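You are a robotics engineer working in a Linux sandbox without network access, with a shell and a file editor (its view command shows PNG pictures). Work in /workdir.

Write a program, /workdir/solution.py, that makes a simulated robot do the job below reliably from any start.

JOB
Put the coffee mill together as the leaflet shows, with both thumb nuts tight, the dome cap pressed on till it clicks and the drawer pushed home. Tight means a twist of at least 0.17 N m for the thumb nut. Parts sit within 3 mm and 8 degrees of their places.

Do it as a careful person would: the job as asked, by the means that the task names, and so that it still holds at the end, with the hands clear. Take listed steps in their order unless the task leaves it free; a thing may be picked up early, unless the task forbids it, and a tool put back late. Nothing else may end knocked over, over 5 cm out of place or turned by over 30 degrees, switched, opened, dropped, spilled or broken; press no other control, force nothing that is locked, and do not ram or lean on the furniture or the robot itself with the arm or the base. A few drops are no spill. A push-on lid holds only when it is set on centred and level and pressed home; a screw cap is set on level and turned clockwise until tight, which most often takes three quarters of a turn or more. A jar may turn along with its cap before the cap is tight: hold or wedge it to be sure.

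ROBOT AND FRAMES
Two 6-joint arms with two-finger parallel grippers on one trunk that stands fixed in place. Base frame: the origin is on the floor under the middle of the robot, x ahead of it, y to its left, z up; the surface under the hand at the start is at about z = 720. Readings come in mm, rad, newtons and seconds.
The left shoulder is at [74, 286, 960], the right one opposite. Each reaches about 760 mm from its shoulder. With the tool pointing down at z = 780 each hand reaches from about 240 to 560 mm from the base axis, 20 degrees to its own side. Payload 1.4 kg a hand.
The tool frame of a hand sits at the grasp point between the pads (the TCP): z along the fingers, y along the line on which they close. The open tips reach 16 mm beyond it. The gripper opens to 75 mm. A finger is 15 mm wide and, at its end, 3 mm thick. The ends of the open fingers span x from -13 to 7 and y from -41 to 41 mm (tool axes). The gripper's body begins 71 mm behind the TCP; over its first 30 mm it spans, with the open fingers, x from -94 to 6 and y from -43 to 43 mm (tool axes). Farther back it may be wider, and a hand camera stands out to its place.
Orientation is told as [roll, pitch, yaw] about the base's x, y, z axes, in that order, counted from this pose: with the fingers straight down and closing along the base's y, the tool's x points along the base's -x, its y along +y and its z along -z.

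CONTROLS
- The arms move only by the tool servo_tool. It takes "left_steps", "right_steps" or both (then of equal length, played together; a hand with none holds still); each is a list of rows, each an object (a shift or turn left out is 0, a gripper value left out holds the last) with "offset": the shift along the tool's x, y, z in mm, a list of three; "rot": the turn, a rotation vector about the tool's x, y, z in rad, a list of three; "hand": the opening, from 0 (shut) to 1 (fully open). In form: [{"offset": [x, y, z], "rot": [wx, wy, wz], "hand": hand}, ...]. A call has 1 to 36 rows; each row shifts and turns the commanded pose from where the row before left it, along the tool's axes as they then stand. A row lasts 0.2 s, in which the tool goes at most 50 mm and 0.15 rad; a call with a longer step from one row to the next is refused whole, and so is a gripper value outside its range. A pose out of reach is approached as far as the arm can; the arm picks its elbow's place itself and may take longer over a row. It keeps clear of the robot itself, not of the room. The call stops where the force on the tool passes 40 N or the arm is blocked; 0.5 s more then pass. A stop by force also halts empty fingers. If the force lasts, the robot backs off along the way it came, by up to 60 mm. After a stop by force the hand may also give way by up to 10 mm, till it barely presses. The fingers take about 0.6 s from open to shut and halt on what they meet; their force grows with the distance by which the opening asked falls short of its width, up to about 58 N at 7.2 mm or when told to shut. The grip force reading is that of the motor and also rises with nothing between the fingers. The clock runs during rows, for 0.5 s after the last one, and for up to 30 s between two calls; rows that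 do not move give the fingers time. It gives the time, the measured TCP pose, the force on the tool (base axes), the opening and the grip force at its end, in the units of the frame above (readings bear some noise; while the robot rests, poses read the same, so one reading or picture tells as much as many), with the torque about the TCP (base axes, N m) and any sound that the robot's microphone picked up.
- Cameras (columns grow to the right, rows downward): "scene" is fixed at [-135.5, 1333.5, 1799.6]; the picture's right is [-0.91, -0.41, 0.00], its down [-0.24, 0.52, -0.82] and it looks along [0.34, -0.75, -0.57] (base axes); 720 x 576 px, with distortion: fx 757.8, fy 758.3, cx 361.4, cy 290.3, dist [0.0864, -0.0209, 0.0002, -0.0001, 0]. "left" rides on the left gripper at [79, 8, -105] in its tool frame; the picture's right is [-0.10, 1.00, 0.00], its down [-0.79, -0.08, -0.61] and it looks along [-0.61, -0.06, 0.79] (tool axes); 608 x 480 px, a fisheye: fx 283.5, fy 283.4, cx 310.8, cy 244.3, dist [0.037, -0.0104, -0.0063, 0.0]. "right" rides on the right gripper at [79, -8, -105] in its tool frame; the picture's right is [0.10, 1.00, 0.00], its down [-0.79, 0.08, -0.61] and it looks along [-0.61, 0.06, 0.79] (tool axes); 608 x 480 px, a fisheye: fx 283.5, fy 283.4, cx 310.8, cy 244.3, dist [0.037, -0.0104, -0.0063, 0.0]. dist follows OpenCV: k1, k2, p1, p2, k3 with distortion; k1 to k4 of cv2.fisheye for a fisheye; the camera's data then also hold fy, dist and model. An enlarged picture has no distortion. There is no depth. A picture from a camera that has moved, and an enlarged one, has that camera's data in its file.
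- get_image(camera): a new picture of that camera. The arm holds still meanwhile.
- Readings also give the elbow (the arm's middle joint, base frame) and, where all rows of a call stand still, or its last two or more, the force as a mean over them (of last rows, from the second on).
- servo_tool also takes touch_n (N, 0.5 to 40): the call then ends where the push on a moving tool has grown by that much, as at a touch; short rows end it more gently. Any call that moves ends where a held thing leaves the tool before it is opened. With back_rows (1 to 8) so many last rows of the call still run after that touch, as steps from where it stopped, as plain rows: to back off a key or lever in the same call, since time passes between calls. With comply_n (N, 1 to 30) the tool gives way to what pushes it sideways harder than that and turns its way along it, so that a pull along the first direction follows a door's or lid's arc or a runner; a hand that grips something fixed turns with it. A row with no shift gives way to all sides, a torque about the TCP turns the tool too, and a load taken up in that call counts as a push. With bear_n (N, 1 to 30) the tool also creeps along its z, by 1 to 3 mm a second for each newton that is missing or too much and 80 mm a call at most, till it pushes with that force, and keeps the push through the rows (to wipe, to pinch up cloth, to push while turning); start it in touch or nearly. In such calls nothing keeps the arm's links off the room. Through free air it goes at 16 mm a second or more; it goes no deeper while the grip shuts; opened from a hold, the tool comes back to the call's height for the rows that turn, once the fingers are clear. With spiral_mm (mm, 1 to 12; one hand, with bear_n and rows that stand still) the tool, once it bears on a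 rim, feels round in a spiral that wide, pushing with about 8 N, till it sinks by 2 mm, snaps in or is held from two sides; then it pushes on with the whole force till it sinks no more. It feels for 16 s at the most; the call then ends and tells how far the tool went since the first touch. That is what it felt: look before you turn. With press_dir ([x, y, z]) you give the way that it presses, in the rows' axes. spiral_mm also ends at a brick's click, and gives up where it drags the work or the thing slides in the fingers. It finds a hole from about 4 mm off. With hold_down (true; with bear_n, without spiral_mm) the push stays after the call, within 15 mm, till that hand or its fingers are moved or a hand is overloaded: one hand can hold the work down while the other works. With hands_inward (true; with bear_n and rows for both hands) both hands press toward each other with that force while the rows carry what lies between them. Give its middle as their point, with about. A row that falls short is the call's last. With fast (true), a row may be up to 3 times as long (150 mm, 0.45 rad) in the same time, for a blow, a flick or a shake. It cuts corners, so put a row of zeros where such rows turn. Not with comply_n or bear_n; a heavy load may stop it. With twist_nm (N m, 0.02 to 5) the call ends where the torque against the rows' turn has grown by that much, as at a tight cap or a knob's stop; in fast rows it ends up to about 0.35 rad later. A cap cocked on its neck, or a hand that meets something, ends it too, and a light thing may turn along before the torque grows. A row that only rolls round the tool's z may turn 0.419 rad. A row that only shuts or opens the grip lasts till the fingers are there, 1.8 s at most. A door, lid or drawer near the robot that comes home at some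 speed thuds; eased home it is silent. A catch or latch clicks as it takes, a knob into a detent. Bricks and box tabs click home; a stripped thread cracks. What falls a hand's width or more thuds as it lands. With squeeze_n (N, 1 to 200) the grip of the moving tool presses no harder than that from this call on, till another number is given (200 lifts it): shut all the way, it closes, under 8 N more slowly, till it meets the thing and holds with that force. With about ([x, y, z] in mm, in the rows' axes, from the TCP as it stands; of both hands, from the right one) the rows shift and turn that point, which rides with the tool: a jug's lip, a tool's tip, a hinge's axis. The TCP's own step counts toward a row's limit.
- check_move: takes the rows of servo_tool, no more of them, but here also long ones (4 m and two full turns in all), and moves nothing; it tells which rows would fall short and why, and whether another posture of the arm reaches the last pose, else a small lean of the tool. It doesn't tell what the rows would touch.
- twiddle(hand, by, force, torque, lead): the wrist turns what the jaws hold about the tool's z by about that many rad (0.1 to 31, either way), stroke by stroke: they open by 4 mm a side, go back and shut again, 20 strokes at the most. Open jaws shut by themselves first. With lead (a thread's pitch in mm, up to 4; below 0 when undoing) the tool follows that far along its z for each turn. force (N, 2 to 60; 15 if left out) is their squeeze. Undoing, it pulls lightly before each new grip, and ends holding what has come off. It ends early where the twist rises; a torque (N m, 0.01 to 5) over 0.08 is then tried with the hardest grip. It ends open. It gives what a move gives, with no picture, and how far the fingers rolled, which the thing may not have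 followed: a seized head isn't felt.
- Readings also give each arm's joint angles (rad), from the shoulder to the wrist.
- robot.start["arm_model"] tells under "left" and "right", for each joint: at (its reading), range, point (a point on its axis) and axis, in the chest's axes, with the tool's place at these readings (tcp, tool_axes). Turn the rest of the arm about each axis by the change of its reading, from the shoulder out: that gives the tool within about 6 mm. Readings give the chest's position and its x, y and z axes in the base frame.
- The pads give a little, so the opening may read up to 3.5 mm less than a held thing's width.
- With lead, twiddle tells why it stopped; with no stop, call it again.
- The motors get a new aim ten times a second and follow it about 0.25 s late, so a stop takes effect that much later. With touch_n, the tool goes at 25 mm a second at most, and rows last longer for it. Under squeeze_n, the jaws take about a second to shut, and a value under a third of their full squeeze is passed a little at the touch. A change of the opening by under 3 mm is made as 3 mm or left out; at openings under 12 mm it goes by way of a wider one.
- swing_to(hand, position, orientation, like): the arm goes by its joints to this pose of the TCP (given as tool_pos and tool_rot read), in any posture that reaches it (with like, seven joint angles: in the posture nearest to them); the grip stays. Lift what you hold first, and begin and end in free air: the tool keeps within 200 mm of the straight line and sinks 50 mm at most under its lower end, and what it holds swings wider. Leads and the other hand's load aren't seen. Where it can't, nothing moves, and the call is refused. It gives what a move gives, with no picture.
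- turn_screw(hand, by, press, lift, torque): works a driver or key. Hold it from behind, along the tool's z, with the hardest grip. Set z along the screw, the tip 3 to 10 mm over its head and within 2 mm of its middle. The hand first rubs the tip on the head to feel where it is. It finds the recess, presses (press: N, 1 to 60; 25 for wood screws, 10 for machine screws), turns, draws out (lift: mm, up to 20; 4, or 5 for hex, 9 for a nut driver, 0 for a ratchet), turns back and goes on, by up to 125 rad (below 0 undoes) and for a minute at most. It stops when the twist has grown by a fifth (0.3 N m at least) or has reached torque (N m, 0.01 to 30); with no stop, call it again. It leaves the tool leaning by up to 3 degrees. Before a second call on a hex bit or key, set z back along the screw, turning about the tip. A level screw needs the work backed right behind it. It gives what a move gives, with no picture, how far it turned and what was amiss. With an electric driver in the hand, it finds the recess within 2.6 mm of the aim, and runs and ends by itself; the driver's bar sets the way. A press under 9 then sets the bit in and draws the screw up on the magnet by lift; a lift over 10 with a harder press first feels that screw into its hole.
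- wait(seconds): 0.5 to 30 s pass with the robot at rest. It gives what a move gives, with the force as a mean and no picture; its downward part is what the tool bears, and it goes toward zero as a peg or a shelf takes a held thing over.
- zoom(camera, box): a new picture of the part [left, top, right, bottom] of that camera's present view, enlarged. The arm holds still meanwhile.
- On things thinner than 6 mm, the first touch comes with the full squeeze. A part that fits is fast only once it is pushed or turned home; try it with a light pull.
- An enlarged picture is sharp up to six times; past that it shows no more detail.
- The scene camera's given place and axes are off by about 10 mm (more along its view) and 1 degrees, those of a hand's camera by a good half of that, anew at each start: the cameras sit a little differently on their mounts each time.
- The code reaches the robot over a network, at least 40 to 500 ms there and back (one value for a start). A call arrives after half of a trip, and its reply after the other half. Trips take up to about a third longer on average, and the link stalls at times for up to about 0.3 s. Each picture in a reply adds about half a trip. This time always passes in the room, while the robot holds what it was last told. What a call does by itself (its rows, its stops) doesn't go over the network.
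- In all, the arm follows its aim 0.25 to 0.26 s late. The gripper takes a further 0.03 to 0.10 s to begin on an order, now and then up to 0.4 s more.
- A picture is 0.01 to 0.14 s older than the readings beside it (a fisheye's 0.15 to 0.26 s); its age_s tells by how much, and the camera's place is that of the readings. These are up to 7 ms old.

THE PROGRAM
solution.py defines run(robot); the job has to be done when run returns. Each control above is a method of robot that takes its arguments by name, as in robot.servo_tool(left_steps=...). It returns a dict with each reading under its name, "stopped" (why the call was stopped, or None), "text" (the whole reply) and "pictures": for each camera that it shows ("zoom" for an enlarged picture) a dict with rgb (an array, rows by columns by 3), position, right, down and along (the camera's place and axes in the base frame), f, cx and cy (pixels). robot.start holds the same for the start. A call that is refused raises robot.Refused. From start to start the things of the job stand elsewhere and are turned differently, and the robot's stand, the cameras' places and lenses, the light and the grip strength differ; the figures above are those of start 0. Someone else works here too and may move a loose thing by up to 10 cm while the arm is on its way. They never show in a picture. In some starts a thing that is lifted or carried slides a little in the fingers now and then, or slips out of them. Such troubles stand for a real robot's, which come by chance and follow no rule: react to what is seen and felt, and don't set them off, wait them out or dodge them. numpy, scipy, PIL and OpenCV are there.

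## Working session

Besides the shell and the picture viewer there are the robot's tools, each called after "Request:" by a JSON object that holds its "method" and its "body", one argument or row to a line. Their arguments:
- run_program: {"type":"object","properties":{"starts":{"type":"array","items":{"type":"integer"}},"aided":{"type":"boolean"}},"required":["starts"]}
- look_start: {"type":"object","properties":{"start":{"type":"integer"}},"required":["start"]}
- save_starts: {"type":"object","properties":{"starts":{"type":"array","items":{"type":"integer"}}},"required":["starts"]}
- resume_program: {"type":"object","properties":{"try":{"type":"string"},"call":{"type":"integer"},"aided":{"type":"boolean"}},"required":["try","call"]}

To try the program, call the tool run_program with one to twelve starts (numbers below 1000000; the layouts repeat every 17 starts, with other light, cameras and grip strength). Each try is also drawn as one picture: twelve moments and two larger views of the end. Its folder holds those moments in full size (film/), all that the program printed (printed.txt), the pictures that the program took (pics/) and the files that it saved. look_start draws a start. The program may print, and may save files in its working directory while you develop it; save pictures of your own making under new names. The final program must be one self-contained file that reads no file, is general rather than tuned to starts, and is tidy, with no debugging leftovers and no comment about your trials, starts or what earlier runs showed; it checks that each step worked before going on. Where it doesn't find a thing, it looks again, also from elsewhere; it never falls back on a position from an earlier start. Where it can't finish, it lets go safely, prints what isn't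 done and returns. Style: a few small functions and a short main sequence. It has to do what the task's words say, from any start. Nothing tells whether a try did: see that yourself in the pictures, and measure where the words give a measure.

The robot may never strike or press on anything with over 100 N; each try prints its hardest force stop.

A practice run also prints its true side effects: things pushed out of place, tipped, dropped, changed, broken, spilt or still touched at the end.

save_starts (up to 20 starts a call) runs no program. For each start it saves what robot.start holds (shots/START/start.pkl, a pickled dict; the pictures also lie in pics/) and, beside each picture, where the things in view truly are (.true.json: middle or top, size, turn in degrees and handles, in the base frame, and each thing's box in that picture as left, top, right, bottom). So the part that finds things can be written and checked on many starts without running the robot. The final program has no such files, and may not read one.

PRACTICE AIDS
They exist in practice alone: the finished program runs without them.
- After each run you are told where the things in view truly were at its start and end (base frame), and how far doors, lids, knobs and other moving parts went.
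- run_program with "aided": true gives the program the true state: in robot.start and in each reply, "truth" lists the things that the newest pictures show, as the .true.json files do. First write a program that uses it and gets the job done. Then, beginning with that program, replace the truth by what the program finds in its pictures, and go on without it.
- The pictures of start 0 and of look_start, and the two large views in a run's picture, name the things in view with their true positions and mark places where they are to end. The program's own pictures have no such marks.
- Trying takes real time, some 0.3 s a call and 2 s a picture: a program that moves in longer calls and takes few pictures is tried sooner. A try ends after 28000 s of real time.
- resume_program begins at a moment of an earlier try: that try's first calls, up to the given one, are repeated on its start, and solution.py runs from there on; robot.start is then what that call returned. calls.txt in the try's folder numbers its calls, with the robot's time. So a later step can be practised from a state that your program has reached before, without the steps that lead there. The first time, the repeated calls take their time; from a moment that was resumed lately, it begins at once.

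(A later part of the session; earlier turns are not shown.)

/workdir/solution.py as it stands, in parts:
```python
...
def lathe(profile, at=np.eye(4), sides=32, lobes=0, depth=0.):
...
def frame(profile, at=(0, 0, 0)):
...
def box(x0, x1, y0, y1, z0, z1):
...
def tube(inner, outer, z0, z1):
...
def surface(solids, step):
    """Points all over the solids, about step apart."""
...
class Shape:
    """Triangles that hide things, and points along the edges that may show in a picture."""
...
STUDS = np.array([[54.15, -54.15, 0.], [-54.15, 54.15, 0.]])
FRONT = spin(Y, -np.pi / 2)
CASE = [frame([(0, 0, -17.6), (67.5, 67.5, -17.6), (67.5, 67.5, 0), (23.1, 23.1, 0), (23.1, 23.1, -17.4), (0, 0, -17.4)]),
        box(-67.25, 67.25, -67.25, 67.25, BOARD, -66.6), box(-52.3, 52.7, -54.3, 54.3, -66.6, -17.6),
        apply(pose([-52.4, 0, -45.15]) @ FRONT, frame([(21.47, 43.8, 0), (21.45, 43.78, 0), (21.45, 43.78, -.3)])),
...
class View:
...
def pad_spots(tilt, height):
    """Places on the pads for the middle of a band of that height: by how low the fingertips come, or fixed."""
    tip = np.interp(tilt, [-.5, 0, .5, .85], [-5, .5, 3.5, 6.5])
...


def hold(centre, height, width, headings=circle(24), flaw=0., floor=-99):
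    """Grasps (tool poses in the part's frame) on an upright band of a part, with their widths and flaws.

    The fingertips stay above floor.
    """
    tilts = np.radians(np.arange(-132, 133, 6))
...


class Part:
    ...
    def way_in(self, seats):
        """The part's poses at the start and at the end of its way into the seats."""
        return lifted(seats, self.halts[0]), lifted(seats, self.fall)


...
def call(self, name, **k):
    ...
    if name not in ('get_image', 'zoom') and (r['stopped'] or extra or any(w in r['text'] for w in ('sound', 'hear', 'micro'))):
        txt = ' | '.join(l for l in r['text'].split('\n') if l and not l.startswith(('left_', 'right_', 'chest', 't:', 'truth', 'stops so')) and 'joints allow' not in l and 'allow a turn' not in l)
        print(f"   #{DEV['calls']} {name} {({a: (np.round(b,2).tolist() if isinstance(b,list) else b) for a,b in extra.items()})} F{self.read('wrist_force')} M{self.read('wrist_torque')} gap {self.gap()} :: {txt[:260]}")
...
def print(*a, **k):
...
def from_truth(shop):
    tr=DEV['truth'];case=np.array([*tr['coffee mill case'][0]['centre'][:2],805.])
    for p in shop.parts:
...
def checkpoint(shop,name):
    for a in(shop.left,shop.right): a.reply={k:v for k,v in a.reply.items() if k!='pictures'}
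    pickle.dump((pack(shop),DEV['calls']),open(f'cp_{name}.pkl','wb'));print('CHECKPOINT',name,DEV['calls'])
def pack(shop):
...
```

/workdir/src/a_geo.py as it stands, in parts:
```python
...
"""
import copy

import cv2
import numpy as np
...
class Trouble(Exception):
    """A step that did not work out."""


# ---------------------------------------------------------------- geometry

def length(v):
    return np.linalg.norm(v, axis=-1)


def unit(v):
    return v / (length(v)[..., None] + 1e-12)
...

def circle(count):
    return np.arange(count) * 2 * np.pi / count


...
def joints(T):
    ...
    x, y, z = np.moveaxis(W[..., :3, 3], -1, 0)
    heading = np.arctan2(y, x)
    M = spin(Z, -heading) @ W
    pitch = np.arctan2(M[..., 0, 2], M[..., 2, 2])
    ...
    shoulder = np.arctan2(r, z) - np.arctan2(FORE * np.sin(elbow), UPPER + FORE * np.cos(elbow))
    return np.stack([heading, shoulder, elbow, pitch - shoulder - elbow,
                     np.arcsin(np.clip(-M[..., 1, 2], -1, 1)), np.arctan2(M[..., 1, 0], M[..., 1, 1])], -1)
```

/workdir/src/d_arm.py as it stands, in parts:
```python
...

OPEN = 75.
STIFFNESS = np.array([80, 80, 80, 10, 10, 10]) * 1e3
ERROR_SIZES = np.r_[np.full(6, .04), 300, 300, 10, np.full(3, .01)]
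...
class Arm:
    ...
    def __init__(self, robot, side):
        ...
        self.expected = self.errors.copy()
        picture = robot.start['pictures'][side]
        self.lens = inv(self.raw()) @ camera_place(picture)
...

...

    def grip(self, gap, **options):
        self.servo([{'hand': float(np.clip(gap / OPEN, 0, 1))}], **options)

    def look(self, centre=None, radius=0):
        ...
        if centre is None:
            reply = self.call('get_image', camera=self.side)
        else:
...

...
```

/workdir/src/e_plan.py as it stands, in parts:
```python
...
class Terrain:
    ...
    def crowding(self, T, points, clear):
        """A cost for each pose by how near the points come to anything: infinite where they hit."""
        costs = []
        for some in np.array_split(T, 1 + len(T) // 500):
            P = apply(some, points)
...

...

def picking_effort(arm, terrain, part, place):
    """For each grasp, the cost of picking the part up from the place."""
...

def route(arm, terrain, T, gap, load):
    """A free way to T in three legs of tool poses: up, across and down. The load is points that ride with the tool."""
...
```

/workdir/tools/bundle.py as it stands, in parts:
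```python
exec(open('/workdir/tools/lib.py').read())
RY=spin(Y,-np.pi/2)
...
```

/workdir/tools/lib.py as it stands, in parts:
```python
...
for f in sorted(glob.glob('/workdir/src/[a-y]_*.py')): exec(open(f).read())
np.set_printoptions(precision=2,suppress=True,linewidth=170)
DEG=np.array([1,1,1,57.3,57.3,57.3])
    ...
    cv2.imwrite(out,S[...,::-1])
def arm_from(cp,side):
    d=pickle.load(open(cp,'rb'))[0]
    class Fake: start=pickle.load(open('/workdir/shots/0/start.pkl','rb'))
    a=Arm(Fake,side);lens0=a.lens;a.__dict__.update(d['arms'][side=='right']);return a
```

View /workdir/v/m.png

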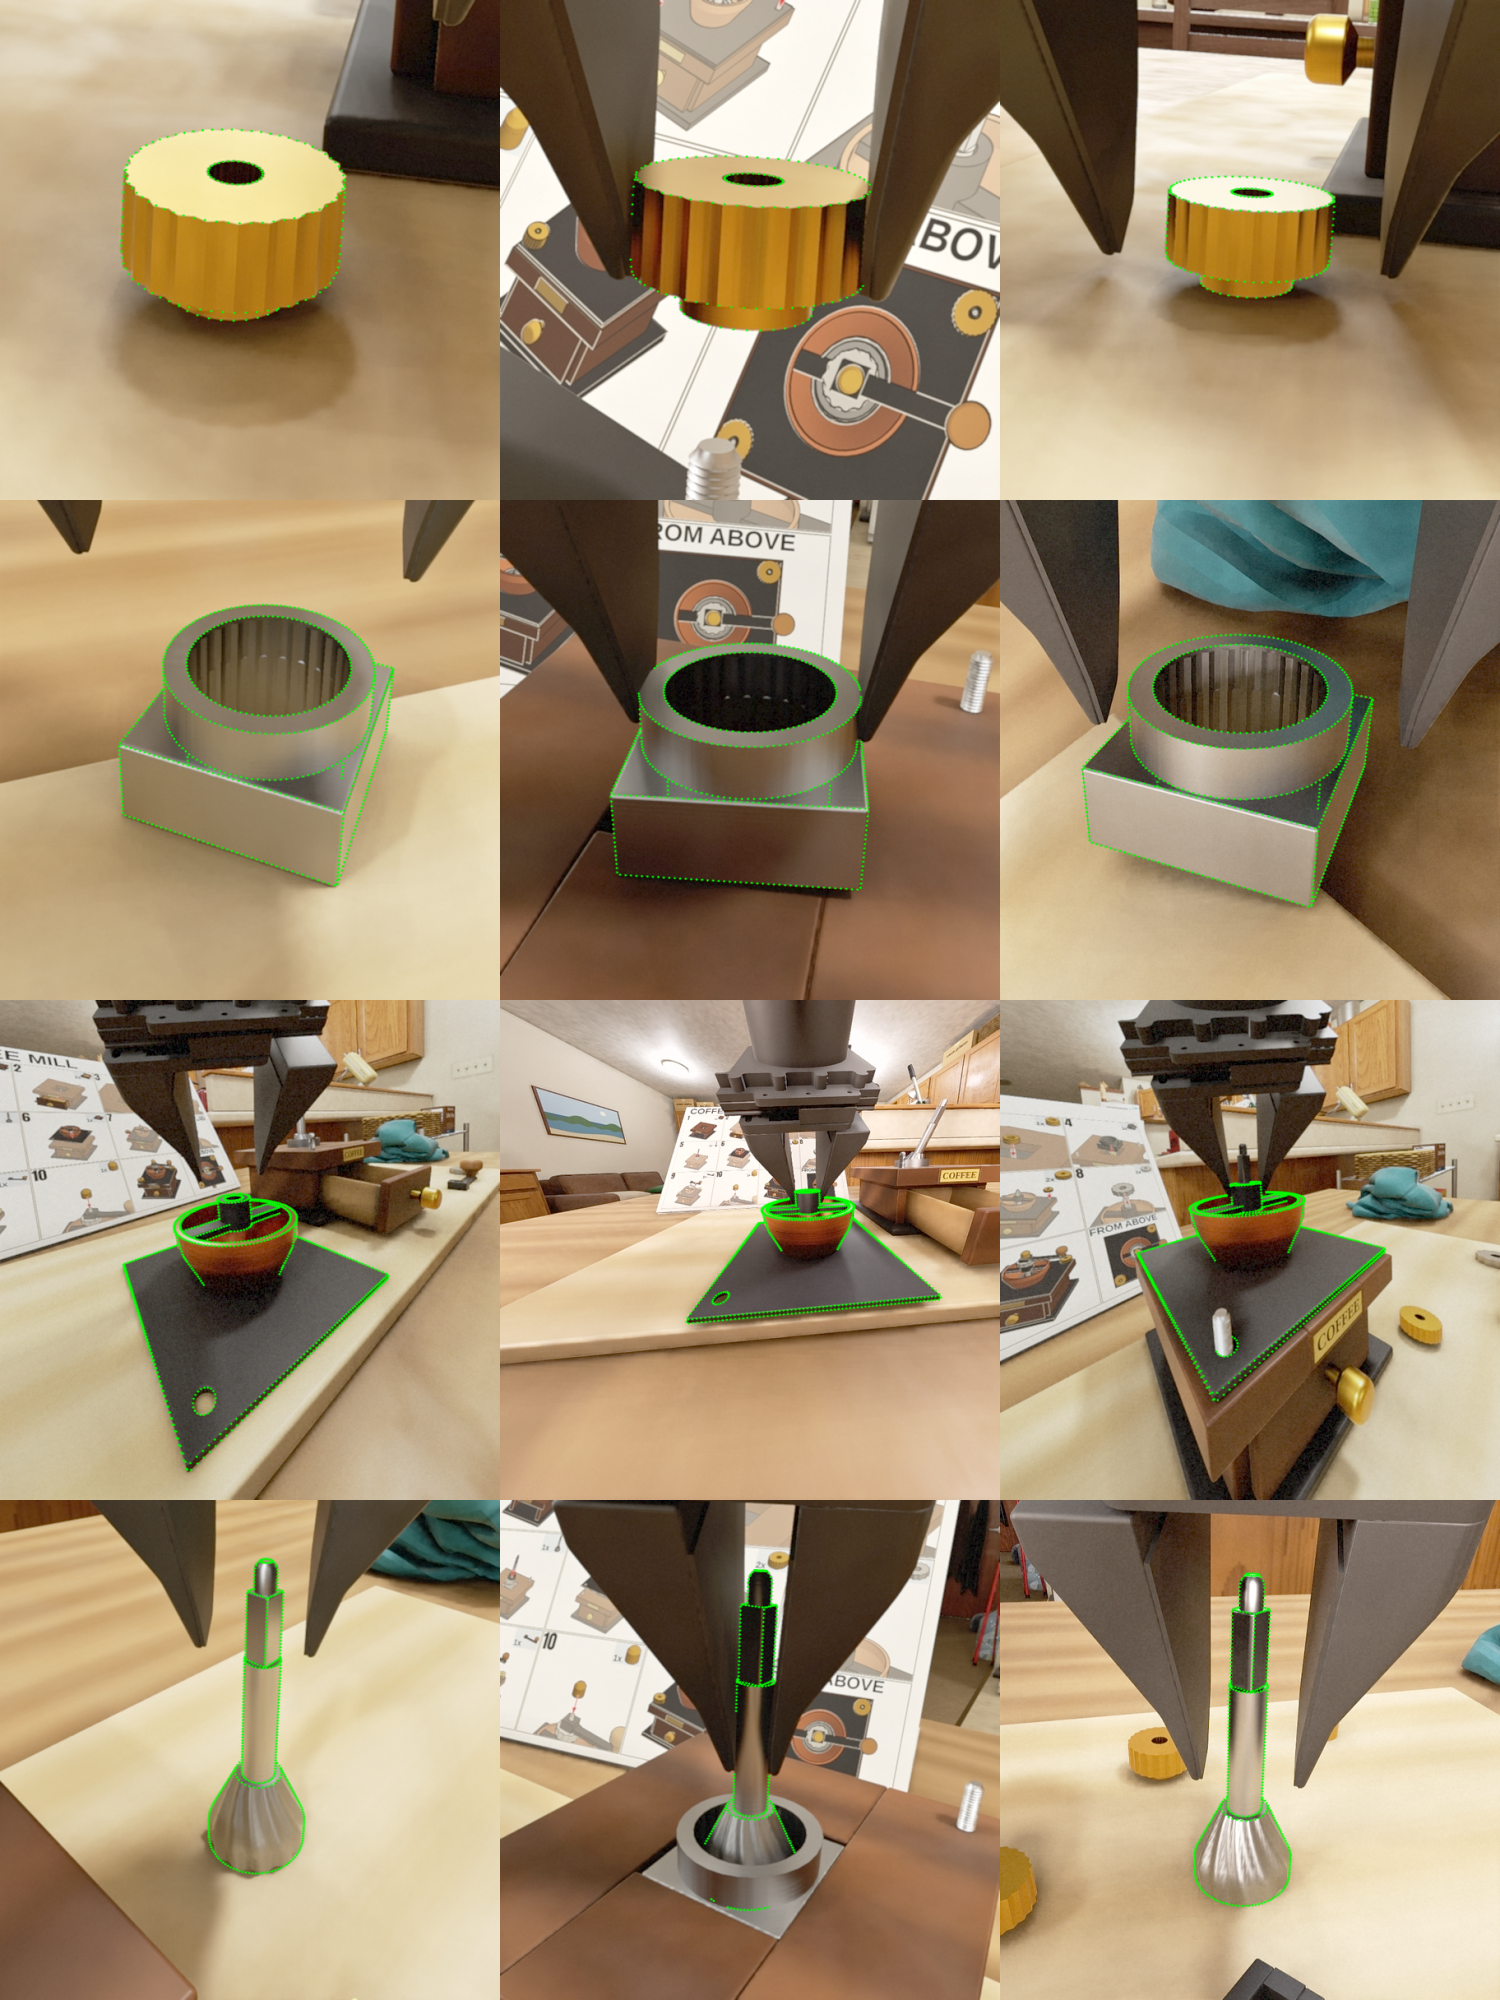

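```bash
cd /workdir; mkdir -p old/v1; cp src/[a-g]_*.py src/z_dev.py old/v1/
cat > src/f_parts.py <<'E'


# ---------------------------------------------------------------- the parts

def pad_spots(tilt, height):
    """Places on the pads for the middle of a band of that height: by how low the fingertips come, or fixed."""
    tip = np.interp(tilt, [-.5, 0, .5, .85], [-5, .5, 3.5, 6.5])
    drop = max((6.5 - tip) * np.sin(tilt), (-5.4 - tip) * np.sin(tilt))
    up = np.array([-np.sin(tilt), 0, -np.cos(tilt)])
    return [[tip, 0, 16] + (height / 2 - drop - level) * up for level in (-6, -2, 1.5, 3.5)] + [(-1, 0, 12), (-3, 0, 8)]


def hold(centre, height, width, headings=circle(24), flaw=0., floor=-99):
    """Grasps (tool poses in the part's frame) on an upright band of a part, with their widths and flaws.

    The fingertips stay above floor.
    """
    tilts = np.radians(np.arange(-144, 145, 6))
    spots = np.array([pad_spots(tilt, height) for tilt in tilts])
    G = (tool(centre, np.reshape(headings, (-1, 1, 1)), tilts[:, None]) @ pose(-spots)).reshape(-1, 4, 4)
    x, _, z = np.moveaxis(apply(inv(G), centre + np.outer(np.linspace(-.5, .5, 7) * height, Z)), -1, 0)
    inside = np.minimum.reduce([6.5 - x, 16 - z, .76 * (x + 5.4) + .65 * (15.2 - z)])
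    cover = np.clip(inside / 3 + .2, 0, 1).mean(1)
    good = (cover > .3) & (apply(G, np.array([[6.5, 0, 15.6], [-5.4, 0, 15.6]]))[..., 2].min(1) > floor)
    return G[good], np.full(good.sum(), width), flaw + 5 * (1 - cover[good])


class Part:
    """A loose part. Its pose is kept in the frame of its carrier: a hand, the mill or (None) the bench.

    holds: the ways to take it; seat: its pose in the mill, which it also fits after each of so many turns;
    rolls: the turns about its x axis in which it may lie; halts: heights over the seat at which it is
    lined up; fall: how far it may drop into the seat; twist: how far it is turned to and fro to find the way in.
    """
    entry = 0

    def __init__(self, name, solids, holds, seat, turns, rolls, halts, weight=.4, fall=0, twist=0.):
        self.name, self.turns, self.halts, self.weight, self.fall, self.twist = name, turns, halts, weight, fall, twist
        self.points = surface(solids, 1.5)
        self.middle = (self.points.min(0) + self.points.max(0)) / 2
        self.radius = length(self.points - self.middle).max()
        self.shape = Shape(solids, np.clip(self.radius / 25, 1, 3))
        self.grasps, self.widths, self.flaws = map(np.concatenate, zip(*holds))
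        self.seats, self.rests = seat @ spin(Z, circle(turns)), spin(X, np.radians(rolls))
        self.seat, self.local, self.carrier, self.width = seat, None, None, 0

    @property
    def pose(self):
        return self.local if self.carrier is None else self.carrier.pose() @ self.local

    @pose.setter
    def pose(self, T):
        self.local = T if self.carrier is None else inv(self.carrier.pose()) @ T

    def hand_to(self, carrier):
        T, self.carrier = self.pose, carrier
        self.pose = T

    def centre(self):
        return apply(self.pose, self.middle)

    def like(self, T, model):
        """Among the poses that look the same as T, the one nearest to the model."""
        angle = heading(inv(model) @ T)
        step = 2 * np.pi / self.turns
        return T @ spin(Z, -angle if self.turns >= 24 else -step * np.round(angle / step))

    def shut_out(self, place):
        """An infinite cost for the grasps whose open hand cannot come straight down over the part at that place."""
        R = pose(R=place[:3, :3])
        alone, cost = Terrain(np.full(CELLS, -1e3), apply(R, self.points)), np.full(len(self.grasps), np.inf)
        for width in np.unique(self.widths):
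            i = np.flatnonzero((self.widths == width) & (lean(R @ self.grasps) > 1.7))
            cost[i[np.isfinite(alone.crowding(R @ self.grasps[i], hand_points(width + SLACK)[0], 0))]] = 0
        return cost

    def way_in(self, seats):
        """The part's poses at the start and at the end of its way into the seats."""
        return lifted(seats, self.halts[0]), lifted(seats, self.fall + self.entry / 2)

    def goal(self, shop, height):
        """The pose that the part should have at that height over its seat."""
        return shop.mill.pose() @ lifted(self.seat, height)

    def miss(self, shop):
        """The shift and turn from the seat to where the part is, in the axes of the case."""
        to_case = inv(shop.mill.pose())
        goal = to_case @ self.goal(shop, 0)
        return diff(self.like(to_case @ self.pose, goal), goal)

    def is_in(self, shop):
        miss = self.miss(shop)
        return length(miss[:2]) < 4.5 and -4 < miss[2] < self.entry + 3 and length(miss[3:]) < .13

    def put_in(self, shop, arm):
        lower_in(shop, arm)

    def finish(self, shop):
        pass


class Drawer(Part):
    def way_in(self, seats):
        return pose([-116, 0, 30]) @ seats, pose([-74, 0, 0]) @ seats

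    def is_in(self, shop):
        miss = self.miss(shop)
        return -80 < miss[0] < 5 and abs(miss[1]) < 8 and abs(miss[2]) < 9 and length(miss[3:]) < .2

    def put_in(self, shop, arm):
        slide_in(shop, arm)

    def finish(self, shop):
        push_home(shop, self)


class Hopper(Part):
    def goal(self, shop, height):
        return shop.mill.pose() @ pose(shop.spindle_offset() * (height > 40)) @ lifted(self.seat, height)


class Nut(Part):
    entry = 8

    def finish(self, shop):
        tighten(shop, self)


class OnSpindle(Part):
    def goal(self, shop, height):
        return shop.mill.pose() @ pose(shop.spindle_offset()) @ lifted(self.seat, height)


class Crank(OnSpindle):
    def goal(self, shop, height):
        spindle = shop.part('spindle')
        return super().goal(shop, height) @ spin(Z, heading(spindle.like(spindle.local, np.eye(4))))


class Cap(OnSpindle):
    entry = 4


def make_parts():
    """The parts in the order of the leaflet."""
    drawer = [frame([(0, 0, .4), (46.1, 42.2, .4), (46.1, 42.2, 37.2), (42.5, 38.6, 37.2), (42.5, 38.6, 4.3), (0, 0, 4.3)], (46.1, 0, 0)),
              box(-7, 0, -48, 48, 0, 43.4),
              lathe([(3.9, 0), (3.9, 7), (8.8, 9), (8.8, 16.3), (7.2, 19.3), (0, 19.3)], pose([-7, 0, 23.8]) @ FRONT, 20)]
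    burr = [frame([(11, 11, 0), (22, 22, 0), (22, 22, 17.6), (21.9, 21.9, 17.6), (11, 11, 17.6)]),
            lathe([(21.5, 17.6), (21.1, 17.6), (21.1, 28.1), (16.5, 28.1), (16.5, 17.6)])]
    spindle = [lathe([(0, 0), (14.6, 0), (14.6, 6.8), (6.8, 24.1), (4.9, 24.1), (4.9, 62.1), (0, 62.1)]),
               box(-3.3, 3.3, -3.3, 3.3, 62.1, 81.8), lathe([(2.9, 81.8), (2.9, 87.5), (2.4, 89), (1.5, 90), (0, 90)], sides=20)]
    hopper = [box(-65, 65, -65, 65, 0, 2.25), box(-6.4, 6.4, -36, 36, 34, 38.4), tube(6.2, 10.8, 34, 52.5),
              lathe([(27, 2.25), (31, 11), (36.8, 22.7), (40.1, 39.7), (36.4, 39.7), (33.8, 22.7), (25, 2.25)]),
              *[lathe([(4.1, 2.3), (4, 2.3), (4, 0)], pose(s), 20) for s in STUDS]]
    nut = [lathe([(3.05, 0), (7, 0), (7, 4), (12.2, 4), (12.35, 5.5), (12.35, 12.5), (12.2, 14), (3.05, 14), (3.05, 0)])]
    collar = [lathe([(5, 0), (16, 0), (16, 9), (5, 9), (5, 0)], sides=48, lobes=12, depth=.05)]
    crank = [frame([(4, 4, 0), (8.9, 8.9, 0), (8.9, 8.9, 10.8), (4, 4, 10.8), (4, 4, 0)]), box(8.9, 80, -5.7, 5.7, 0, 4),
             lathe([(5.2, 4), (5.8, 11), (9.6, 15), (12, 18.4), (11.7, 26.7), (9.6, 29.5), (5.4, 31.5), (0, 31.8)], pose(73 * X), 20)]
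    cap = [lathe([(3, 8), (3, 0), (8, 0), (8, 11), (6.7, 13.5), (5, 15.8), (0, 16.5)])]
    two, four = circle(2), circle(4)
    return [
        Drawer('drawer', drawer, [*(hold((22, y, 29), 14, 3.6, two) for y in (-40.4, 40.4)), hold((-3.5, 0, 37), 12, 7, two + np.pi / 2)],
               pose([-52.4, 0, -66.8]), 1, [0, 90, -90, 180], [30], weight=1),
        Part('bush', [tube(3.6, 8, 0, 10)], [hold((0, 0, 5), 10, 16)], pose(-17.4 * Z), 24, [0, 90], [24], weight=0, fall=7),
        Part('burr', burr, [hold((0, 0, 23), 10, 42, floor=19), hold((0, 0, 12), 11, 44, four, 1)],
             pose(-17.4 * Z), 4, [0, 90, 180], [24], weight=2, fall=2, twist=.03),
        Part('spindle', spindle, [hold((0, 0, 48), 16, 9.8), hold((0, 0, 72), 16, 7, four, .5)], pose(-7.4 * Z), 4, [0, 98], [23], weight=.8),
        Hopper('hopper', hopper, [hold((0, 0, 46), 13, 22, floor=40)], pose(), 2, [0], [90, 54, 22], weight=3.5, twist=.015),
        *[Nut('nut', nut, [hold((0, 0, 9), 10, 25)], pose(stud + 2.25 * Z), 24, [0, 90, 180], [19]) for stud in STUDS],
        OnSpindle('collar', collar, [hold((0, 0, 4.5), 9, 33)], pose(52.5 * Z), 12, [0, 90], [35]),
        Crank('crank', crank, [hold((0, 0, 6), 10, 18, two), hold((0, 0, 8), 6, 18, two + np.pi / 2, 1, floor=4.5), hold((73, 0, 22), 9, 24, flaw=4)],
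              pose(61.5 * Z) @ spin(Z, -np.pi / 2), 1, [0, 90, -90], [26], weight=.7, twist=.12),
        Cap('cap', cap, [hold((0, 0, 6.5), 9, 16)], pose(72.5 * Z), 24, [0, 90, 180], [15], weight=0)]
E
cat > src/g_work.py <<'E'


# ---------------------------------------------------------------- the bench and what is on it

SEEN = .6
NEAR, ABOUT = np.array([2, 2, 2, .03, .03, .04]), np.array([5, 5, 4, .08, .08, .1])


class Mill:
    """The case, which carries the parts that are in place."""

    def __init__(self):
        self.place, self.shape = np.eye(4), Shape(CASE, 50)

    def pose(self):
        return self.place


class Workshop:
    """The two arms and what is known of the bench."""

    def __init__(self, robot):
        self.arms = [Arm(robot, 'right'), Arm(robot, 'left')]
        self.parts, self.mill = make_parts(), Mill()
        self.heights = ground(cell_places())

    def part(self, name):
        return next(p for p in self.parts if p.name == name)

    def held(self, arm):
        return next((p for p in self.parts if p.carrier is arm), None)

    def known(self, without=None):
        return [p for p in self.parts if p.local is not None and p is not without]

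    def spindle_offset(self):
        """How far the tip of the spindle leans off the middle of the case."""
        return apply(self.part('spindle').local, 88 * Z) * [1, 1, 0]

    def terrain(self, without=None):
        things = [apply(p.pose, p.points) for p in self.known(without) if p.carrier not in self.arms]
        x = cell_places()[..., 0]
        heights = np.select([x < self.arms[0].errors[6] + 105, x > 140], [95, 190], self.heights)
        return Terrain(heights, np.concatenate([apply(self.mill.pose(), CASE_POINTS), *things]))

    def covers(self, arm, without=None):
        """The things that may hide others."""
        return [arm.body(), (self.mill.shape, self.mill.pose()), *((p.shape, p.pose) for p in self.known(without))]

    def travel(self, arm, T, gap=None):
        """Moves the hand to T, over whatever is in the way, once the other hand is parked."""
        for other in self.arms:
            if other is not arm:
                self.park(other)
        self.steer(arm, T, gap)

    def park(self, arm):
        T = tool(arm.errors[6:9] + [250, 150 * arm.sign, 50], .5 * arm.sign, .3)
        if length(diff(T, arm.pose())[:3]) > 30:
            self.steer(arm, T, None)

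    def steer(self, arm, T, gap):
        part = self.held(arm)
        load = np.zeros((0, 3)) if part is None else apply(part.local, part.points[::1 + len(part.points) // 300])
        up, across, down = route(arm, self.terrain(), T, max(arm.gap(), gap or 0), load)
        arm.settle(up[-1], 6)
        if arm.lost:
            arm.resync()
        if arm.play(paced(across, arm.aimed()) + paced(down, across[-1]) * (len(down) > 1), gap):
            raise Trouble('the hand was stopped on its way')

    def see_mill(self, arm):
        """Looks where the case stands now."""
        mounted = [p for p in self.parts if p.carrier is self.mill]
        shape = Shape(CASE + [apply(p.local, g) for p in mounted for g in p.shape.solids], 3, least=100)
        others = [arm.body(), *((p.shape, p.pose) for p in self.known() if p not in mounted)]
        view = arm.look()
        T, score = fit(view, shape, [self.mill.pose()], (5, 5, 2, .01, .01, .04), others, 3)
        note(view, shape, T, others, 'mill', score, np.eye(4))  # DEV
        if score < .5:
            self.mill.lost = True
            raise Trouble('the case is not where it was')
        self.mill.place = T

    def see(self, arm, part, sigmas=(NEAR, ABOUT), view=None):
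        """Looks closely at the part and corrects its pose. Gives whether it was there."""
        view = view or arm.look(part.centre(), part.radius + 15)
        for sigma in sigmas:
            T, score = fit(view, part.shape, [part.pose], sigma, self.covers(arm, part))
            note(view, part.shape, T, self.covers(arm, part), part.name, score, part.pose, self)  # DEV
            if score > SEEN:
                part.pose = part.like(T, part.pose)
                return True
        return False

    def see_held(self, arm):
        """Looks how the part lies in the hand, and how the spindle under it stands."""
        part, spindle = self.held(arm), self.part('spindle')
        view = arm.look(part.centre(), part.radius + 22)
        if arm.gap() < part.width - 4 - part.width / 10 or not self.see(arm, part, view=view):
            raise Trouble(f'the {part.name} has slipped')
        if isinstance(part, OnSpindle) and length(part.miss(self)[:3]) < 60:
            guesses = spindle.pose @ spin(Z, np.arange(-2, 4) * np.pi / 12)
            T, score = fit(view, spindle.shape, guesses, (.3, .3, .6, .012, .012, .1), self.covers(arm, spindle))
            note(view, spindle.shape, T, self.covers(arm, spindle), 'spindle', score, spindle.pose, self)  # DEV
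            if score > SEEN:
                spindle.pose = T
E
cat > src/i_hand.py <<'E'


# ---------------------------------------------------------------- choosing grasps and places

Plan = namedtuple('Plan', 'cost arm grasp seat place')
NO_PLAN = Plan(np.inf, None, None, None, None)
LANE = (-205, -60, 58)


def cheapest(plans):
    return min(plans, key=lambda plan: plan.cost, default=NO_PLAN)


def in_lane(shop, P):
    """Which points lie where the drawer has to pass."""
    x, y, _ = np.moveaxis(apply(inv(shop.mill.pose()), P), -1, 0)
    return (x > LANE[0]) & (x < LANE[1]) & (np.abs(y) < LANE[2])


def grounded(part, T):
    """T, raised or lowered until the part touches the bare bench."""
    P = apply(T, part.points)
    return lifted(T, (ground(P) - P[:, 2]).max())


def free_spots(shop, terrain, part, count):
    """Level, bare spots with room round them, spread over the part of the bench that the hands reach."""
    places = cell_places()
    bare = (terrain.heights < ground(places) + 1) & ~in_lane(shop, np.dstack([places, terrain.heights]))
    level = cv2.morphologyEx(ground(places), cv2.MORPH_GRADIENT, disc(1)) == 0
    room, flat = (cv2.distanceTransform(m.astype(np.uint8), cv2.DIST_L2, 3) * CELL for m in (bare, level))
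    reach = np.min([np.abs(length(places - arm.errors[6:8]) - 400) for arm in shop.arms], 0)
    merit = np.minimum(room - part.radius, 60) - .2 * reach - .3 * np.maximum(0, np.abs(places[..., 1]) - 250)
    merit[(room < part.radius + 10) | (flat < part.radius + 5)] = -np.inf
    spots = []
    while len(spots) < count and np.isfinite(merit.max()):
        spots.append(places[np.unravel_index(merit.argmax(), CELLS)])
        merit[length(places - spots[-1]) < 90] = -np.inf
    return spots


class Planner:
    """Finds the easiest way to get a part into the mill, directly or by way of a place on the bench."""

    def __init__(self, shop, part):
        self.shop, self.part, self.terrain = shop, part, shop.terrain(part)
        self.seating = {arm: self.seating_costs(arm) for arm in shop.arms}

    def seating_costs(self, arm):
        """For each grasp and each seat, the cost of putting the part in."""
        part = self.part
        costs = np.full((len(part.grasps), part.turns), np.inf)
        i = np.flatnonzero(np.isfinite(part.shut_out(np.eye(4))))
        starts, ends = (self.shop.mill.pose() @ places @ part.grasps[i, None] for places in part.way_in(part.seats))
        costs[i] = effort(arm, self.terrain, ends, part.widths[i, None] + LOOSE, starts)
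        return costs + isinstance(part, Drawer) * 4 * (np.pi - lean(part.grasps[:, None])) ** 2

    def picking_costs(self, arm, place, costs):
        """The costs of the grasps, with that of picking the part up from the place added."""
        i = np.flatnonzero(np.isfinite(costs))
        T, costs = place @ self.part.grasps[i], costs + self.part.flaws
        costs[i] += effort(arm, self.terrain, T, self.part.widths[i] + SLACK, lifted(T, 25))
        return costs

    def direct(self, place):
        plans, shut_out = [], self.part.shut_out(place)
        for arm, seating in self.seating.items():
            costs = self.picking_costs(arm, place, seating.min(1) + shut_out)
            k = costs.argmin()
            plans.append(Plan(costs[k], arm, k, self.part.seats[seating[k].argmin()], None))
        return cheapest(plans)

    def placing(self, arm, place, grasps, widths, costs):
        """The best of the grasps for setting the part down at the place, where it may sway the last bit by itself."""
        sways = np.array([0, -.15, .15, -.3, .3])
        T = (place @ grasps)[:, None] @ spin(Y, sways)
        total = costs[:, None] + 25 * sways ** 2 + effort(arm, self.terrain, T, widths[:, None] + LOOSE, lifted(T, 25))
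        k, j = np.unravel_index(total.argmin(), total.shape)
        return Plan(total[k, j], arm, k, None, grounded(self.part, T[k, j] @ inv(grasps[k])))

    def places(self, rests):
        return [grounded(self.part, pose([*spot, 0]) @ spin(Z, yaw + RNG.uniform(0, .5)) @ rest @ pose(-self.part.middle))
                for spot in free_spots(self.shop, self.terrain, self.part, 6) for rest in rests for yaw in circle(10)]

    def detour(self):
        """A place on the bench from which the part is easier to get in, and the grasp that takes it there."""
        part, plans = self.part, []
        upside_down = lean(part.pose) > 2.1
        places, shut_out = self.places(part.rests[1:2] if upside_down else part.rests[:1]), part.shut_out(part.pose)
        later = [lean(place) * 10 if upside_down else self.direct(place).cost for place in places]
        for arm in self.shop.arms:
            costs = self.picking_costs(arm, part.pose, shut_out)
            costs += np.where(lean(places[0] @ part.grasps) > 1.85, 0, np.inf)
            i = np.argsort(costs)[:min(150, np.isfinite(costs).sum())]
            for place, cost in zip(places, later):
                if len(i) and cost < cheapest(plans).cost:
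                    plan = self.placing(arm, place, part.grasps[i], part.widths[i], costs[i] + cost)
                    plans.append(plan._replace(grasp=i[plan.grasp]))
        return cheapest(plans)

    def best(self):
        direct = self.direct(self.part.pose)
        return direct if direct.cost < 10 else cheapest([direct, self.detour()])


# ---------------------------------------------------------------- picking up and setting down

def pick(shop, part, plan):
    """Takes the part, steering the open hand by what its camera sees."""
    arm, grasp, width = plan.arm, part.grasps[plan.grasp], part.widths[plan.grasp]
    planned = part.pose
    shop.travel(arm, lifted(planned @ grasp, 32), width + SLACK + 4)
    if not shop.see(arm, part, [ABOUT]) or length(diff(part.pose, planned)[:3]) > 14:
        raise Moved(part)
    arm.settle(lifted(part.pose @ grasp, 22), 2.5)
    for _ in range(3):
        arm.settle(part.pose @ grasp, 1.2)
        if not shop.see(arm, part):
            raise Moved(part)
        log('   off', diff(arm.pose(), part.pose @ grasp) * DEG)  # DEV
        if length(diff(arm.pose(), part.pose @ grasp)[:3]) < 2.2:
            break
    part.hand_to(arm)
    part.width = width
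    arm.grip(0, FIRM)
    log('   gap', arm.gap())  # DEV
    arm.force = part.weight * Z
    above = lifted(arm.pose(), 30)
    arm.go(above, step=5)
    arm.settle(above, 6)
    shop.see_held(arm)


def release(shop, arm, rise=28):
    """Lets the held part go where it is and rises clear of it."""
    part = shop.held(arm)
    arm.relax()
    part.hand_to(None)
    arm.grip(part.width + LOOSE)
    arm.settle(lifted(arm.pose(), rise), 5)
    return part


def set_down(shop, arm, place):
    part = shop.held(arm)
    shop.travel(arm, lifted(place @ inv(part.local), 22))
    shop.see_held(arm)
    T = place @ inv(part.local)
    arm.go(lifted(T, -4), step=4)
    arm.force = -Z
    arm.go(arm.pose())
    release(shop, arm)
    part.pose = grounded(part, upright_or_resting(part, part.pose))
    if not shop.see(arm, part):
        raise Moved(part)


def upright_or_resting(part, T):
    """The pose into which the part sways when it is let go at T."""
    ups = part.rests[:, 2, :3] if part.turns == 1 else (part.rests[:, None] @ spin(Z, circle(part.turns)))[..., 2, :3].reshape(-1, 3)
    up = T[:3, :3] @ ups[(ups @ T[2, :3]).argmax()]
    centre = apply(T, part.middle)
    return pose(centre, turn(np.cross(up, Z))) @ pose(-centre) @ T
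E
cat > src/j_steps.py <<'E'


# ---------------------------------------------------------------- putting parts in from above

def tool_for(shop, arm, height):
    """The tool pose that has the held part at that height over its seat."""
    part = shop.held(arm)
    return part.goal(shop, height) @ inv(part.local)


def line_up(shop, arm, target, within=1.):
    """Looks and corrects until the tool is at target(), a pose that depends on what is seen."""
    for k in range(4):
        shop.see_mill(arm)
        if k == 0:
            shop.see_held(arm)
        error = diff(arm.pose(), target())
        log('   line up', error * DEG)  # DEV
        if length(error[:2]) < within and abs(error[2]) < 3 and length(error[3:]) < .025 or k == 3:
            return
        arm.settle(target(), .7 * within)


def feel_round(shop, arm, width):
    """Presses lightly and rubs the part to and fro over the way in, along the arm, while it sweeps across."""
    part = shop.held(arm)
    T, centre = tool_for(shop, arm, part.miss(shop)[2] - 1), part.pose[:3, 3]
    along = unit((centre - arm.errors[6:9]) * [1, 1, 0])
    phase = circle(32)
    shifts = np.outer(np.sin(8 * phase) * (1.8 + .3 * width), along) + np.outer(np.sin(phase) * width, np.cross(Z, along))
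    arm.force = -2.5 * Z
    arm.go(T)
    arm.go(*(pose(shift) @ turned(T, part.twist * np.sin(3 * a), centre) for shift, a in zip(shifts, phase)), T)


def sink(shop, arm, goal):
    """Lowers the held part to the height goal over its seat. Gives whether it got there."""
    part, widths = shop.held(arm), [2, 5, 8]
    while (height := part.miss(shop)[2]) > goal + 2:
        arm.force = part.weight * Z
        arm.go(tool_for(shop, arm, max(height - 14, goal - 7 if goal <= part.entry else goal - 3)), step=4)
        log('   sink', part.miss(shop) * DEG, arm.read('wrist_force'))  # DEV
        if part.miss(shop)[2] > max(height - 1.5, goal + 2):
            shop.see_mill(arm)
            shop.see_held(arm)
            log('   stuck', part.miss(shop) * DEG)  # DEV
            if part.miss(shop)[2] > goal + 2:
                if not widths:
                    return False
                feel_round(shop, arm, widths.pop(0))
                log('   felt', part.miss(shop) * DEG, arm.read('wrist_force'))  # DEV
    return True


def lower_in(shop, arm):
    """Brings the held part over its seat, lines it up and lowers it in."""
    part = shop.held(arm)
    shop.travel(arm, tool_for(shop, arm, part.halts[0] + 8))
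    for _ in range(3):
        for height, goal in zip(part.halts, [*part.halts[1:], part.entry]):
            line_up(shop, arm, lambda: tool_for(shop, arm, height), 3 if height > 80 else 1)
            if not sink(shop, arm, goal):
                break
        else:
            return
        arm.force = part.weight * Z
        arm.go(lifted(arm.pose(), 12), tool_for(shop, arm, part.halts[0] + 4), step=5)
    raise Trouble(f'the {part.name} does not go in')


# ---------------------------------------------------------------- the drawer

def slide_in(shop, arm):
    """Enters the drawer corner first, straightens it and slides it in as far as the fingers allow."""
    part = shop.held(arm)

    def target(x, y, z, yaw):
        swing = pose(92 * X) @ spin(Z, yaw) @ spin(Y, .04) @ pose(-92 * X)
        return shop.mill.pose() @ pose([x, y, z]) @ part.seat @ swing @ inv(part.local)

    shop.travel(arm, target(-116, 0, 25, 0))
    shop.see_mill(arm)
    shop.see_held(arm)
    arm.settle(target(-120, 3, 5, .11), 1.5)
    arm.go(target(-104, 3, 4, .11))
    line_up(shop, arm, lambda: target(-104, 3, 3, .11), 1.2)
    for x, y, yaw in (-104, 3, .11), (-96, 3, .11), (-90, 3, .11), (-90, -3, .11), (-82, -2, .055), (-74, -1, 0), (-66, 0, 0), (-62, 0, 0):
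        T = target(x, y, 0, yaw)
        for k in range(3):
            error = diff(T, arm.pose()) * [1, 1, 0, 1, 1, 1]
            if k and length(error[:2]) < 1.5:
                break
            aim = nudge(arm.aimed(), error * (.7 if k else 1))
            arm.go(lifted(aim, T[2, 3] - 5 - aim[2, 3]), step=5)
        log('   slide', x, k, part.miss(shop) * DEG, arm.read('wrist_force'))  # DEV
        if length(diff(T, arm.pose())[:2]) > 6:
            break
    shop.see_mill(arm)
    if not part.is_in(shop):
        arm.go(pose([-25, 0, 0]) @ arm.pose(), target(-120, 0, 10, 0), step=5)
        raise Trouble('the drawer does not go in')


def push_home(shop, drawer):
    """Pushes on the drawer's knob with the side of a shut finger, in short steps."""
    def pusher(arm, out):
        knob = np.array([out - 26.3, 0, 22.8])
        return (shop.mill.pose() @ drawer.seat @ pose(knob) @ spin(Y, -.25) @ tool((0, 0, 0), -arm.sign * np.pi / 2, .3)
                @ pose([5, -5.1 * arm.sign, -2]))

    if drawer.miss(shop)[0] > -1.2:
        return
    start, terrain = drawer.miss(shop)[0] - 22, shop.terrain(drawer)
    arm = min(shop.arms, key=lambda a: effort(a, terrain, pusher(a, start)[None], 0, pusher(a, 0)[None])[0])
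    shop.travel(arm, pusher(arm, start), 0)
    for _ in range(16):
        shop.see_mill(arm)
        if not shop.see(arm, drawer):
            raise Moved(drawer)
        out = drawer.miss(shop)[0]
        log('   drawer out', drawer.miss(shop) * DEG, arm.read('wrist_force'))  # DEV
        if out > -1.2:
            break
        arm.settle(pusher(arm, min(out + 14, 3.5)), 2, 3)
        finger = (inv(pusher(arm, 0)) @ arm.pose())[:3, 3] @ (inv(shop.mill.pose()) @ pusher(arm, 0))[0, :3]
        drawer.pose = pose(shop.mill.pose()[:3, 0] * np.clip(finger - out, 0, -out)) @ drawer.pose
    arm.go(pusher(arm, out - 22))
    if out <= -1.2:
        raise Trouble('the drawer sticks')
E
python - <<'E'
s=open('/workdir/src/a_geo.py').read()
s=s.replace("import copy\n","import copy\nfrom collections import namedtuple\n")
s=s.replace('''    """A step that did not work out."""
''','''    """A step that did not work out."""


class Moved(Trouble):
    """A part that is not where it was thought to be."""

    def __init__(self, part):
        super().__init__(f'the {part.name} is not where it was')
        self.part = part
''')
s=s.replace('''def circle(count):''','''def heading(T):
    return np.arctan2(T[..., 1, 0] - T[..., 0, 1], T[..., 0, 0] + T[..., 1, 1])


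def circle(count):''')
s=s.replace("    heading = np.arctan2(y, x)\n    M = spin(Z, -heading) @ W","    swivel = np.arctan2(y, x)\n    M = spin(Z, -swivel) @ W").replace("np.stack([heading, shoulder","np.stack([swivel, shoulder")
open('/workdir/src/a_geo.py','w').write(s)
s=open('/workdir/src/e_plan.py').read()
a=s.index('def picking_effort');b=s.index('def route(')
s=s[:a]+s[b:]
s=s.replace("""        costs = []
        for some in np.array_split(T, 1 + len(T) // 500):""","""        costs = [np.zeros(0)]
        for some in np.array_split(T, 1 + len(T) // 500):""")
open('/workdir/src/e_plan.py','w').write(s)
s=open('/workdir/src/d_arm.py').read()
s=s.replace("OPEN = 75.\n","OPEN, FIRM = 75., 200\n")
s=s.replace('''    def grip(self, gap, **options):
        self.servo([{'hand': float(np.clip(gap / OPEN, 0, 1))}], **options)
''','''    def grip(self, gap, squeeze=FIRM):
        self.servo([{'hand': float(np.clip(gap / OPEN, 0, 1))}], squeeze_n=squeeze)
''')
open('/workdir/src/d_arm.py','w').write(s)
E
cat > src/z_dev.py <<'E'


# ================================================================ DEV ONLY
import pickle, time, os, builtins
np.set_printoptions(precision=1, suppress=True, linewidth=170)
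DEG = np.array([1, 1, 1, 57.3, 57.3, 57.3])
DEV = dict(calls=0, n=0, truth={}, pics=0)
_logf = open('log.txt', 'w')
def log(*a, **k):
    builtins.print(*[round(float(x), 2) if isinstance(x, (float, np.floating)) else x for x in a], **k, file=_logf, flush=True)
_call = Arm.call
def call(self, name, **k):
    r = _call(self, name, **k); DEV['calls'] += 1; DEV['t'] = r.get('t'); DEV['pics'] += name in ('get_image', 'zoom')
    for t in r.get('truth', []):
        if 'yaw' in t: DEV['truth'].setdefault(t['name'], []).append(t)
    if name not in ('get_image', 'zoom') and (r['stopped'] or 'heard' in r['text']):
        txt = ' | '.join(l for l in r['text'].split('\n') if l and not l.startswith(('left_', 'right_', 'chest', 't:', 'truth', 'stops so')) and 'joints allow' not in l and 'allow a turn' not in l)
        log(f"   #{DEV['calls']} {self.side} {name} F{self.read('wrist_force')} M{np.round(self.read('wrist_torque'),2).tolist()} gap {self.gap()} :: {txt[:200]}")
    return r
Arm.call = call
def draw(view, items, others=()):
    im = np.ascontiguousarray(view.rgb.copy())
    for shape, T in items:
        for u in view.contour(shape, T, others)[2]:
            cv2.circle(im, tuple(np.round(u * 16).astype(int)), 14, (0, 255, 0), -1, cv2.LINE_AA, 4)
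    return im
def slim(view):
    return dict(png=cv2.imencode('.png', view.rgb)[1], place=view.place, f=view.focus, cx=view.centre[0], cy=view.centre[1], dist=view.fisheye, model='fisheye' if view.fisheye is not None else None)
def note(view, shape, T, others, tag, score, before, shop=None):
    DEV['n'] += 1; n = DEV['n']
    cv2.imwrite(f"d{n:03d}_{tag}.jpg", draw(view, [(shape, T)], others)[..., ::-1])
    if DEV.get('keep', True) and (tag != 'mill' or score < .65):
        pickle.dump(dict(tag=tag, view=slim(view), T=T, before=before, others=[([g.astype(np.float32) for g in s.solids], P) for s, P in others if length(P[:3, 3] - T[:3, 3]) < 170]), open(f"o{n:03d}_{tag}.pkl", 'wb'))
    if shop is None: log(f' d{n} {tag} {score:.2f}', diff(T, before) * DEG)
    else:
        C = inv(shop.mill.pose()) @ T
        log(f' d{n} {tag} {score:.2f} at', C[:3, 3], f'lean {lean(T)*57.3:.0f} yaw {heading(C)*57.3:.0f} moved', diff(T, before) * DEG)
def checkpoint(shop, name):
    car = lambda c: None if c is None else 'mill' if c is shop.mill else shop.arms.index(c)
    d = dict(mill={k: v for k, v in shop.mill.__dict__.items() if k != 'shape'}, shop={k: v for k, v in shop.__dict__.items() if k not in ('arms', 'parts', 'mill')},
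             arms=[{k: ({a: b for a, b in v.items() if a != 'pictures'} if k == 'reply' else v) for k, v in a.__dict__.items() if k not in ('robot', 'fisheye')} for a in shop.arms],
             parts=[dict(local=p.local, seat=p.seat, width=p.width, carrier=car(p.carrier)) for p in shop.parts], lens=[slim(a.fisheye) for a in shop.arms])
    pickle.dump((d, DEV['calls']), open(f'cp_{name}.pkl', 'wb')); log('CHECKPOINT', name, DEV['calls'], 'pics', DEV['pics'], 't', DEV.get('t'), 'cpu', time.process_time())
def restore(robot, path):
    d, DEV['calls'] = pickle.load(open(path, 'rb'))
    class Fake: start = pickle.load(open('/workdir/shots/0/start.pkl', 'rb'))
    shop = Workshop(Fake); shop.__dict__.update(d['shop']); shop.mill.__dict__.update(d['mill'])
    for a, v, l in zip(shop.arms, d['arms'], d['lens']):
        a.__dict__.update(v); a.robot = robot; a.fisheye = View(dict(l, rgb=cv2.imdecode(l['png'], 1)), l['place'])
        if robot: old = a.raw(); a.reply.update(robot.start); log('restore', a.side, diff(a.raw(), old) * DEG)
    for p, v in zip(shop.parts, d['parts']):
        p.__dict__.update(v); c = v['carrier']; p.carrier = None if c is None else shop.mill if c == 'mill' else shop.arms[c]
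    return shop
def from_truth(shop):
    tr = DEV['truth']; case = np.array([*tr['coffee mill case'][0]['centre'][:2], 805.])
    for p in shop.parts:
        ts = {tuple(t['centre']): t for n, l in tr.items() if n.split()[-1] == p.name for t in l}; ts = sorted(ts.values(), key=lambda t: t['centre'])
        t = ts[-1 if p.name == 'nut' and p.seats[0, 0, 3] > 0 else 0]; y = np.radians(t['yaw'] + (0 if p.name == 'crank' else 90)); guesses = []
        for tl in [np.zeros(3)] if t['tilt'] < 2 else [np.radians(t['tilt']) * np.array([np.cos(a), np.sin(a), 0]) for a in circle(12)]:
            for dy in ([0] if p.name != 'collar' else [0, .13, .26, .39]):
                R = turn(tl) @ turn([0, 0, y + dy]); guesses.append(pose(t['centre'] - case - R @ p.middle, R))
        p.pose = guesses[0]; p.guesses = guesses
    for p in shop.parts:
        if len(p.guesses) > 1:
            c = p.centre(); arm = min(shop.arms, key=lambda a: length(a.errors[6:9] - c)); az = np.arctan2(*(c - arm.errors[6:9])[1::-1])
            shop.travel(arm, drawn_in(arm, tool(c + (70 + p.radius) * Z, az, .3)), OPEN); v = arm.look(c, p.radius + 15)
            T, s = fit(v, p.shape, p.guesses, (5, 5, 4, .06, .06, .06), shop.covers(arm, p), count=16000); note(v, p.shape, T, shop.covers(arm, p), p.name, s, p.pose, shop); p.pose = T
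E
cat > /tmp/m.py <<'E'
def calibrate(shop):
    for arm in shop.arms:
        s=arm.sign
        for k,(p,yaw,tilt) in enumerate((([-200,200,190],-.3,.2),([-150,130,120],-1.0,0.),([-170,20,100],.3,.1),([-60,200,130],-1.2,.3),([-30,20,70],-.5,.7))):
            T=drawn_in(arm,tool(np.array(p)*[1,s,1],yaw*s,tilt));shop.travel(arm,T)
            if k==0: log('cam',arm.calibrate_camera(),arm.lens[:3,3])
            log(arm.find_bench(),end=' ')
        log(arm.errors[:6]*57,arm.errors[6:9],arm.errors[9:]*57)
def tighten(shop,part): pass
def mount(shop,part):
    for _ in range(3):
        if part.is_in(shop):
            part.finish(shop);part.hand_to(shop.mill);return
        t=time.process_time();plan=Planner(shop,part).best()
        if not np.isfinite(plan.cost): raise Trouble('no plan')
        G=part.grasps[plan.grasp];log('PLAN',part.name,plan.arm.side,'cost',plan.cost,'G',G[:3,3],'tilt',(np.pi-lean(G))*57.3,'w',part.widths[plan.grasp],'place',None if plan.place is None else plan.place[:3,3],'cpu',time.process_time()-t)
        pick(shop,part,plan)
        if plan.place is not None: set_down(shop,plan.arm,plan.place);continue
        part.seat=plan.seat;part.put_in(shop,plan.arm);checkpoint(shop,part.name+'_in')
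        release(shop,plan.arm,45 if part.name=='drawer' else 28);shop.see_mill(plan.arm);shop.see(plan.arm,part);log('  miss',part.miss(shop)*DEG)
    raise Trouble('not mounted')
def run(robot):
    shop=Workshop(robot);calibrate(shop);from_truth(shop);checkpoint(shop,'cal')
    for k,part in enumerate(shop.parts):
        mount(shop,part);checkpoint(shop,f'{k}{part.name}')
    for a in shop.arms: shop.park(a)
E
cat > tools/mk.sh <<'E'
#!/bin/bash
# dev build: all modules + dev hooks + given extra files
cd /workdir; cat src/[a-y]_*.py src/z_dev.py "$@" > solution.py; python -c "import ast;ast.parse(open('solution.py').read())"
E
python - <<'E'
s=open('/workdir/tools/lib.py').read()
s=s.replace("np.set_printoptions(precision=2","_cwd=os.getcwd();os.chdir('/tmp');exec(open('/workdir/src/z_dev.py').read());os.chdir(_cwd)\nlog=print\ndef note(*a,**k): pass\nnp.set_printoptions(precision=2",1)
a=s.index('def arm_from');s=s[:a]
open('/workdir/tools/lib.py','w').write(s)
E
tools/mk.sh /tmp/m.py; cat > /tmp/t.py <<'E'
exec(open('/workdir/tools/lib.py').read())
class Fake: start=pickle.load(open('/workdir/shots/5/start.pkl','rb'))
t=time.time();shop=Workshop(Fake);print(time.time()-t,[len(p.grasps) for p in shop.parts])
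d=pickle.load(open('runs/015_start5/cp_cal.pkl','rb'))[0]
for a,v in zip(shop.arms,d['arms'][::-1]): a.__dict__.update(v)
for p,v in zip(shop.parts,d['parts']): p.pose=v['pose']
for p in shop.parts:
    t=time.time();P=Planner(shop,p);t1=time.time();plan=P.direct(p.pose);t2=time.time();print(p.name,round(plan.cost,1),plan.arm.side,round(t1-t,1),round(t2-t1,2))
    if p.name in('bush','drawer'): plan=P.detour();print('  detour',plan.cost,plan.place[:3,3],time.time()-t2)
    p.seat=p.seats[0];p.carrier=shop.mill;p.local=p.seat
E
OMP_NUM_THREADS=1 python /tmp/t.py
```

```text
0.27590227127075195 [1244, 4968, 2824, 5740, 2664, 4968, 4968, 4944, 5456, 4944]
drawer 0.8 left 0.2 0.06
  detour 0.7587703687337339 [-294.25  242.93  -85.3 ] 3.8890767097473145
bush 3.8 right 1.4 0.24
  detour 4.927075700322346 [-300.    40.   -85.3] 19.804908514022827
burr 2.4 right 0.5 0.14
spindle 0.4 right 1.0 0.3
hopper 3.6 right 0.3 0.12
nut 2.5 right 1.2 0.26
nut 1.0 right 2.3 0.33
collar 3.1 right 0.9 0.26
crank 4.4 right 0.6 0.26
cap 1.8 right 1.4 0.25
```

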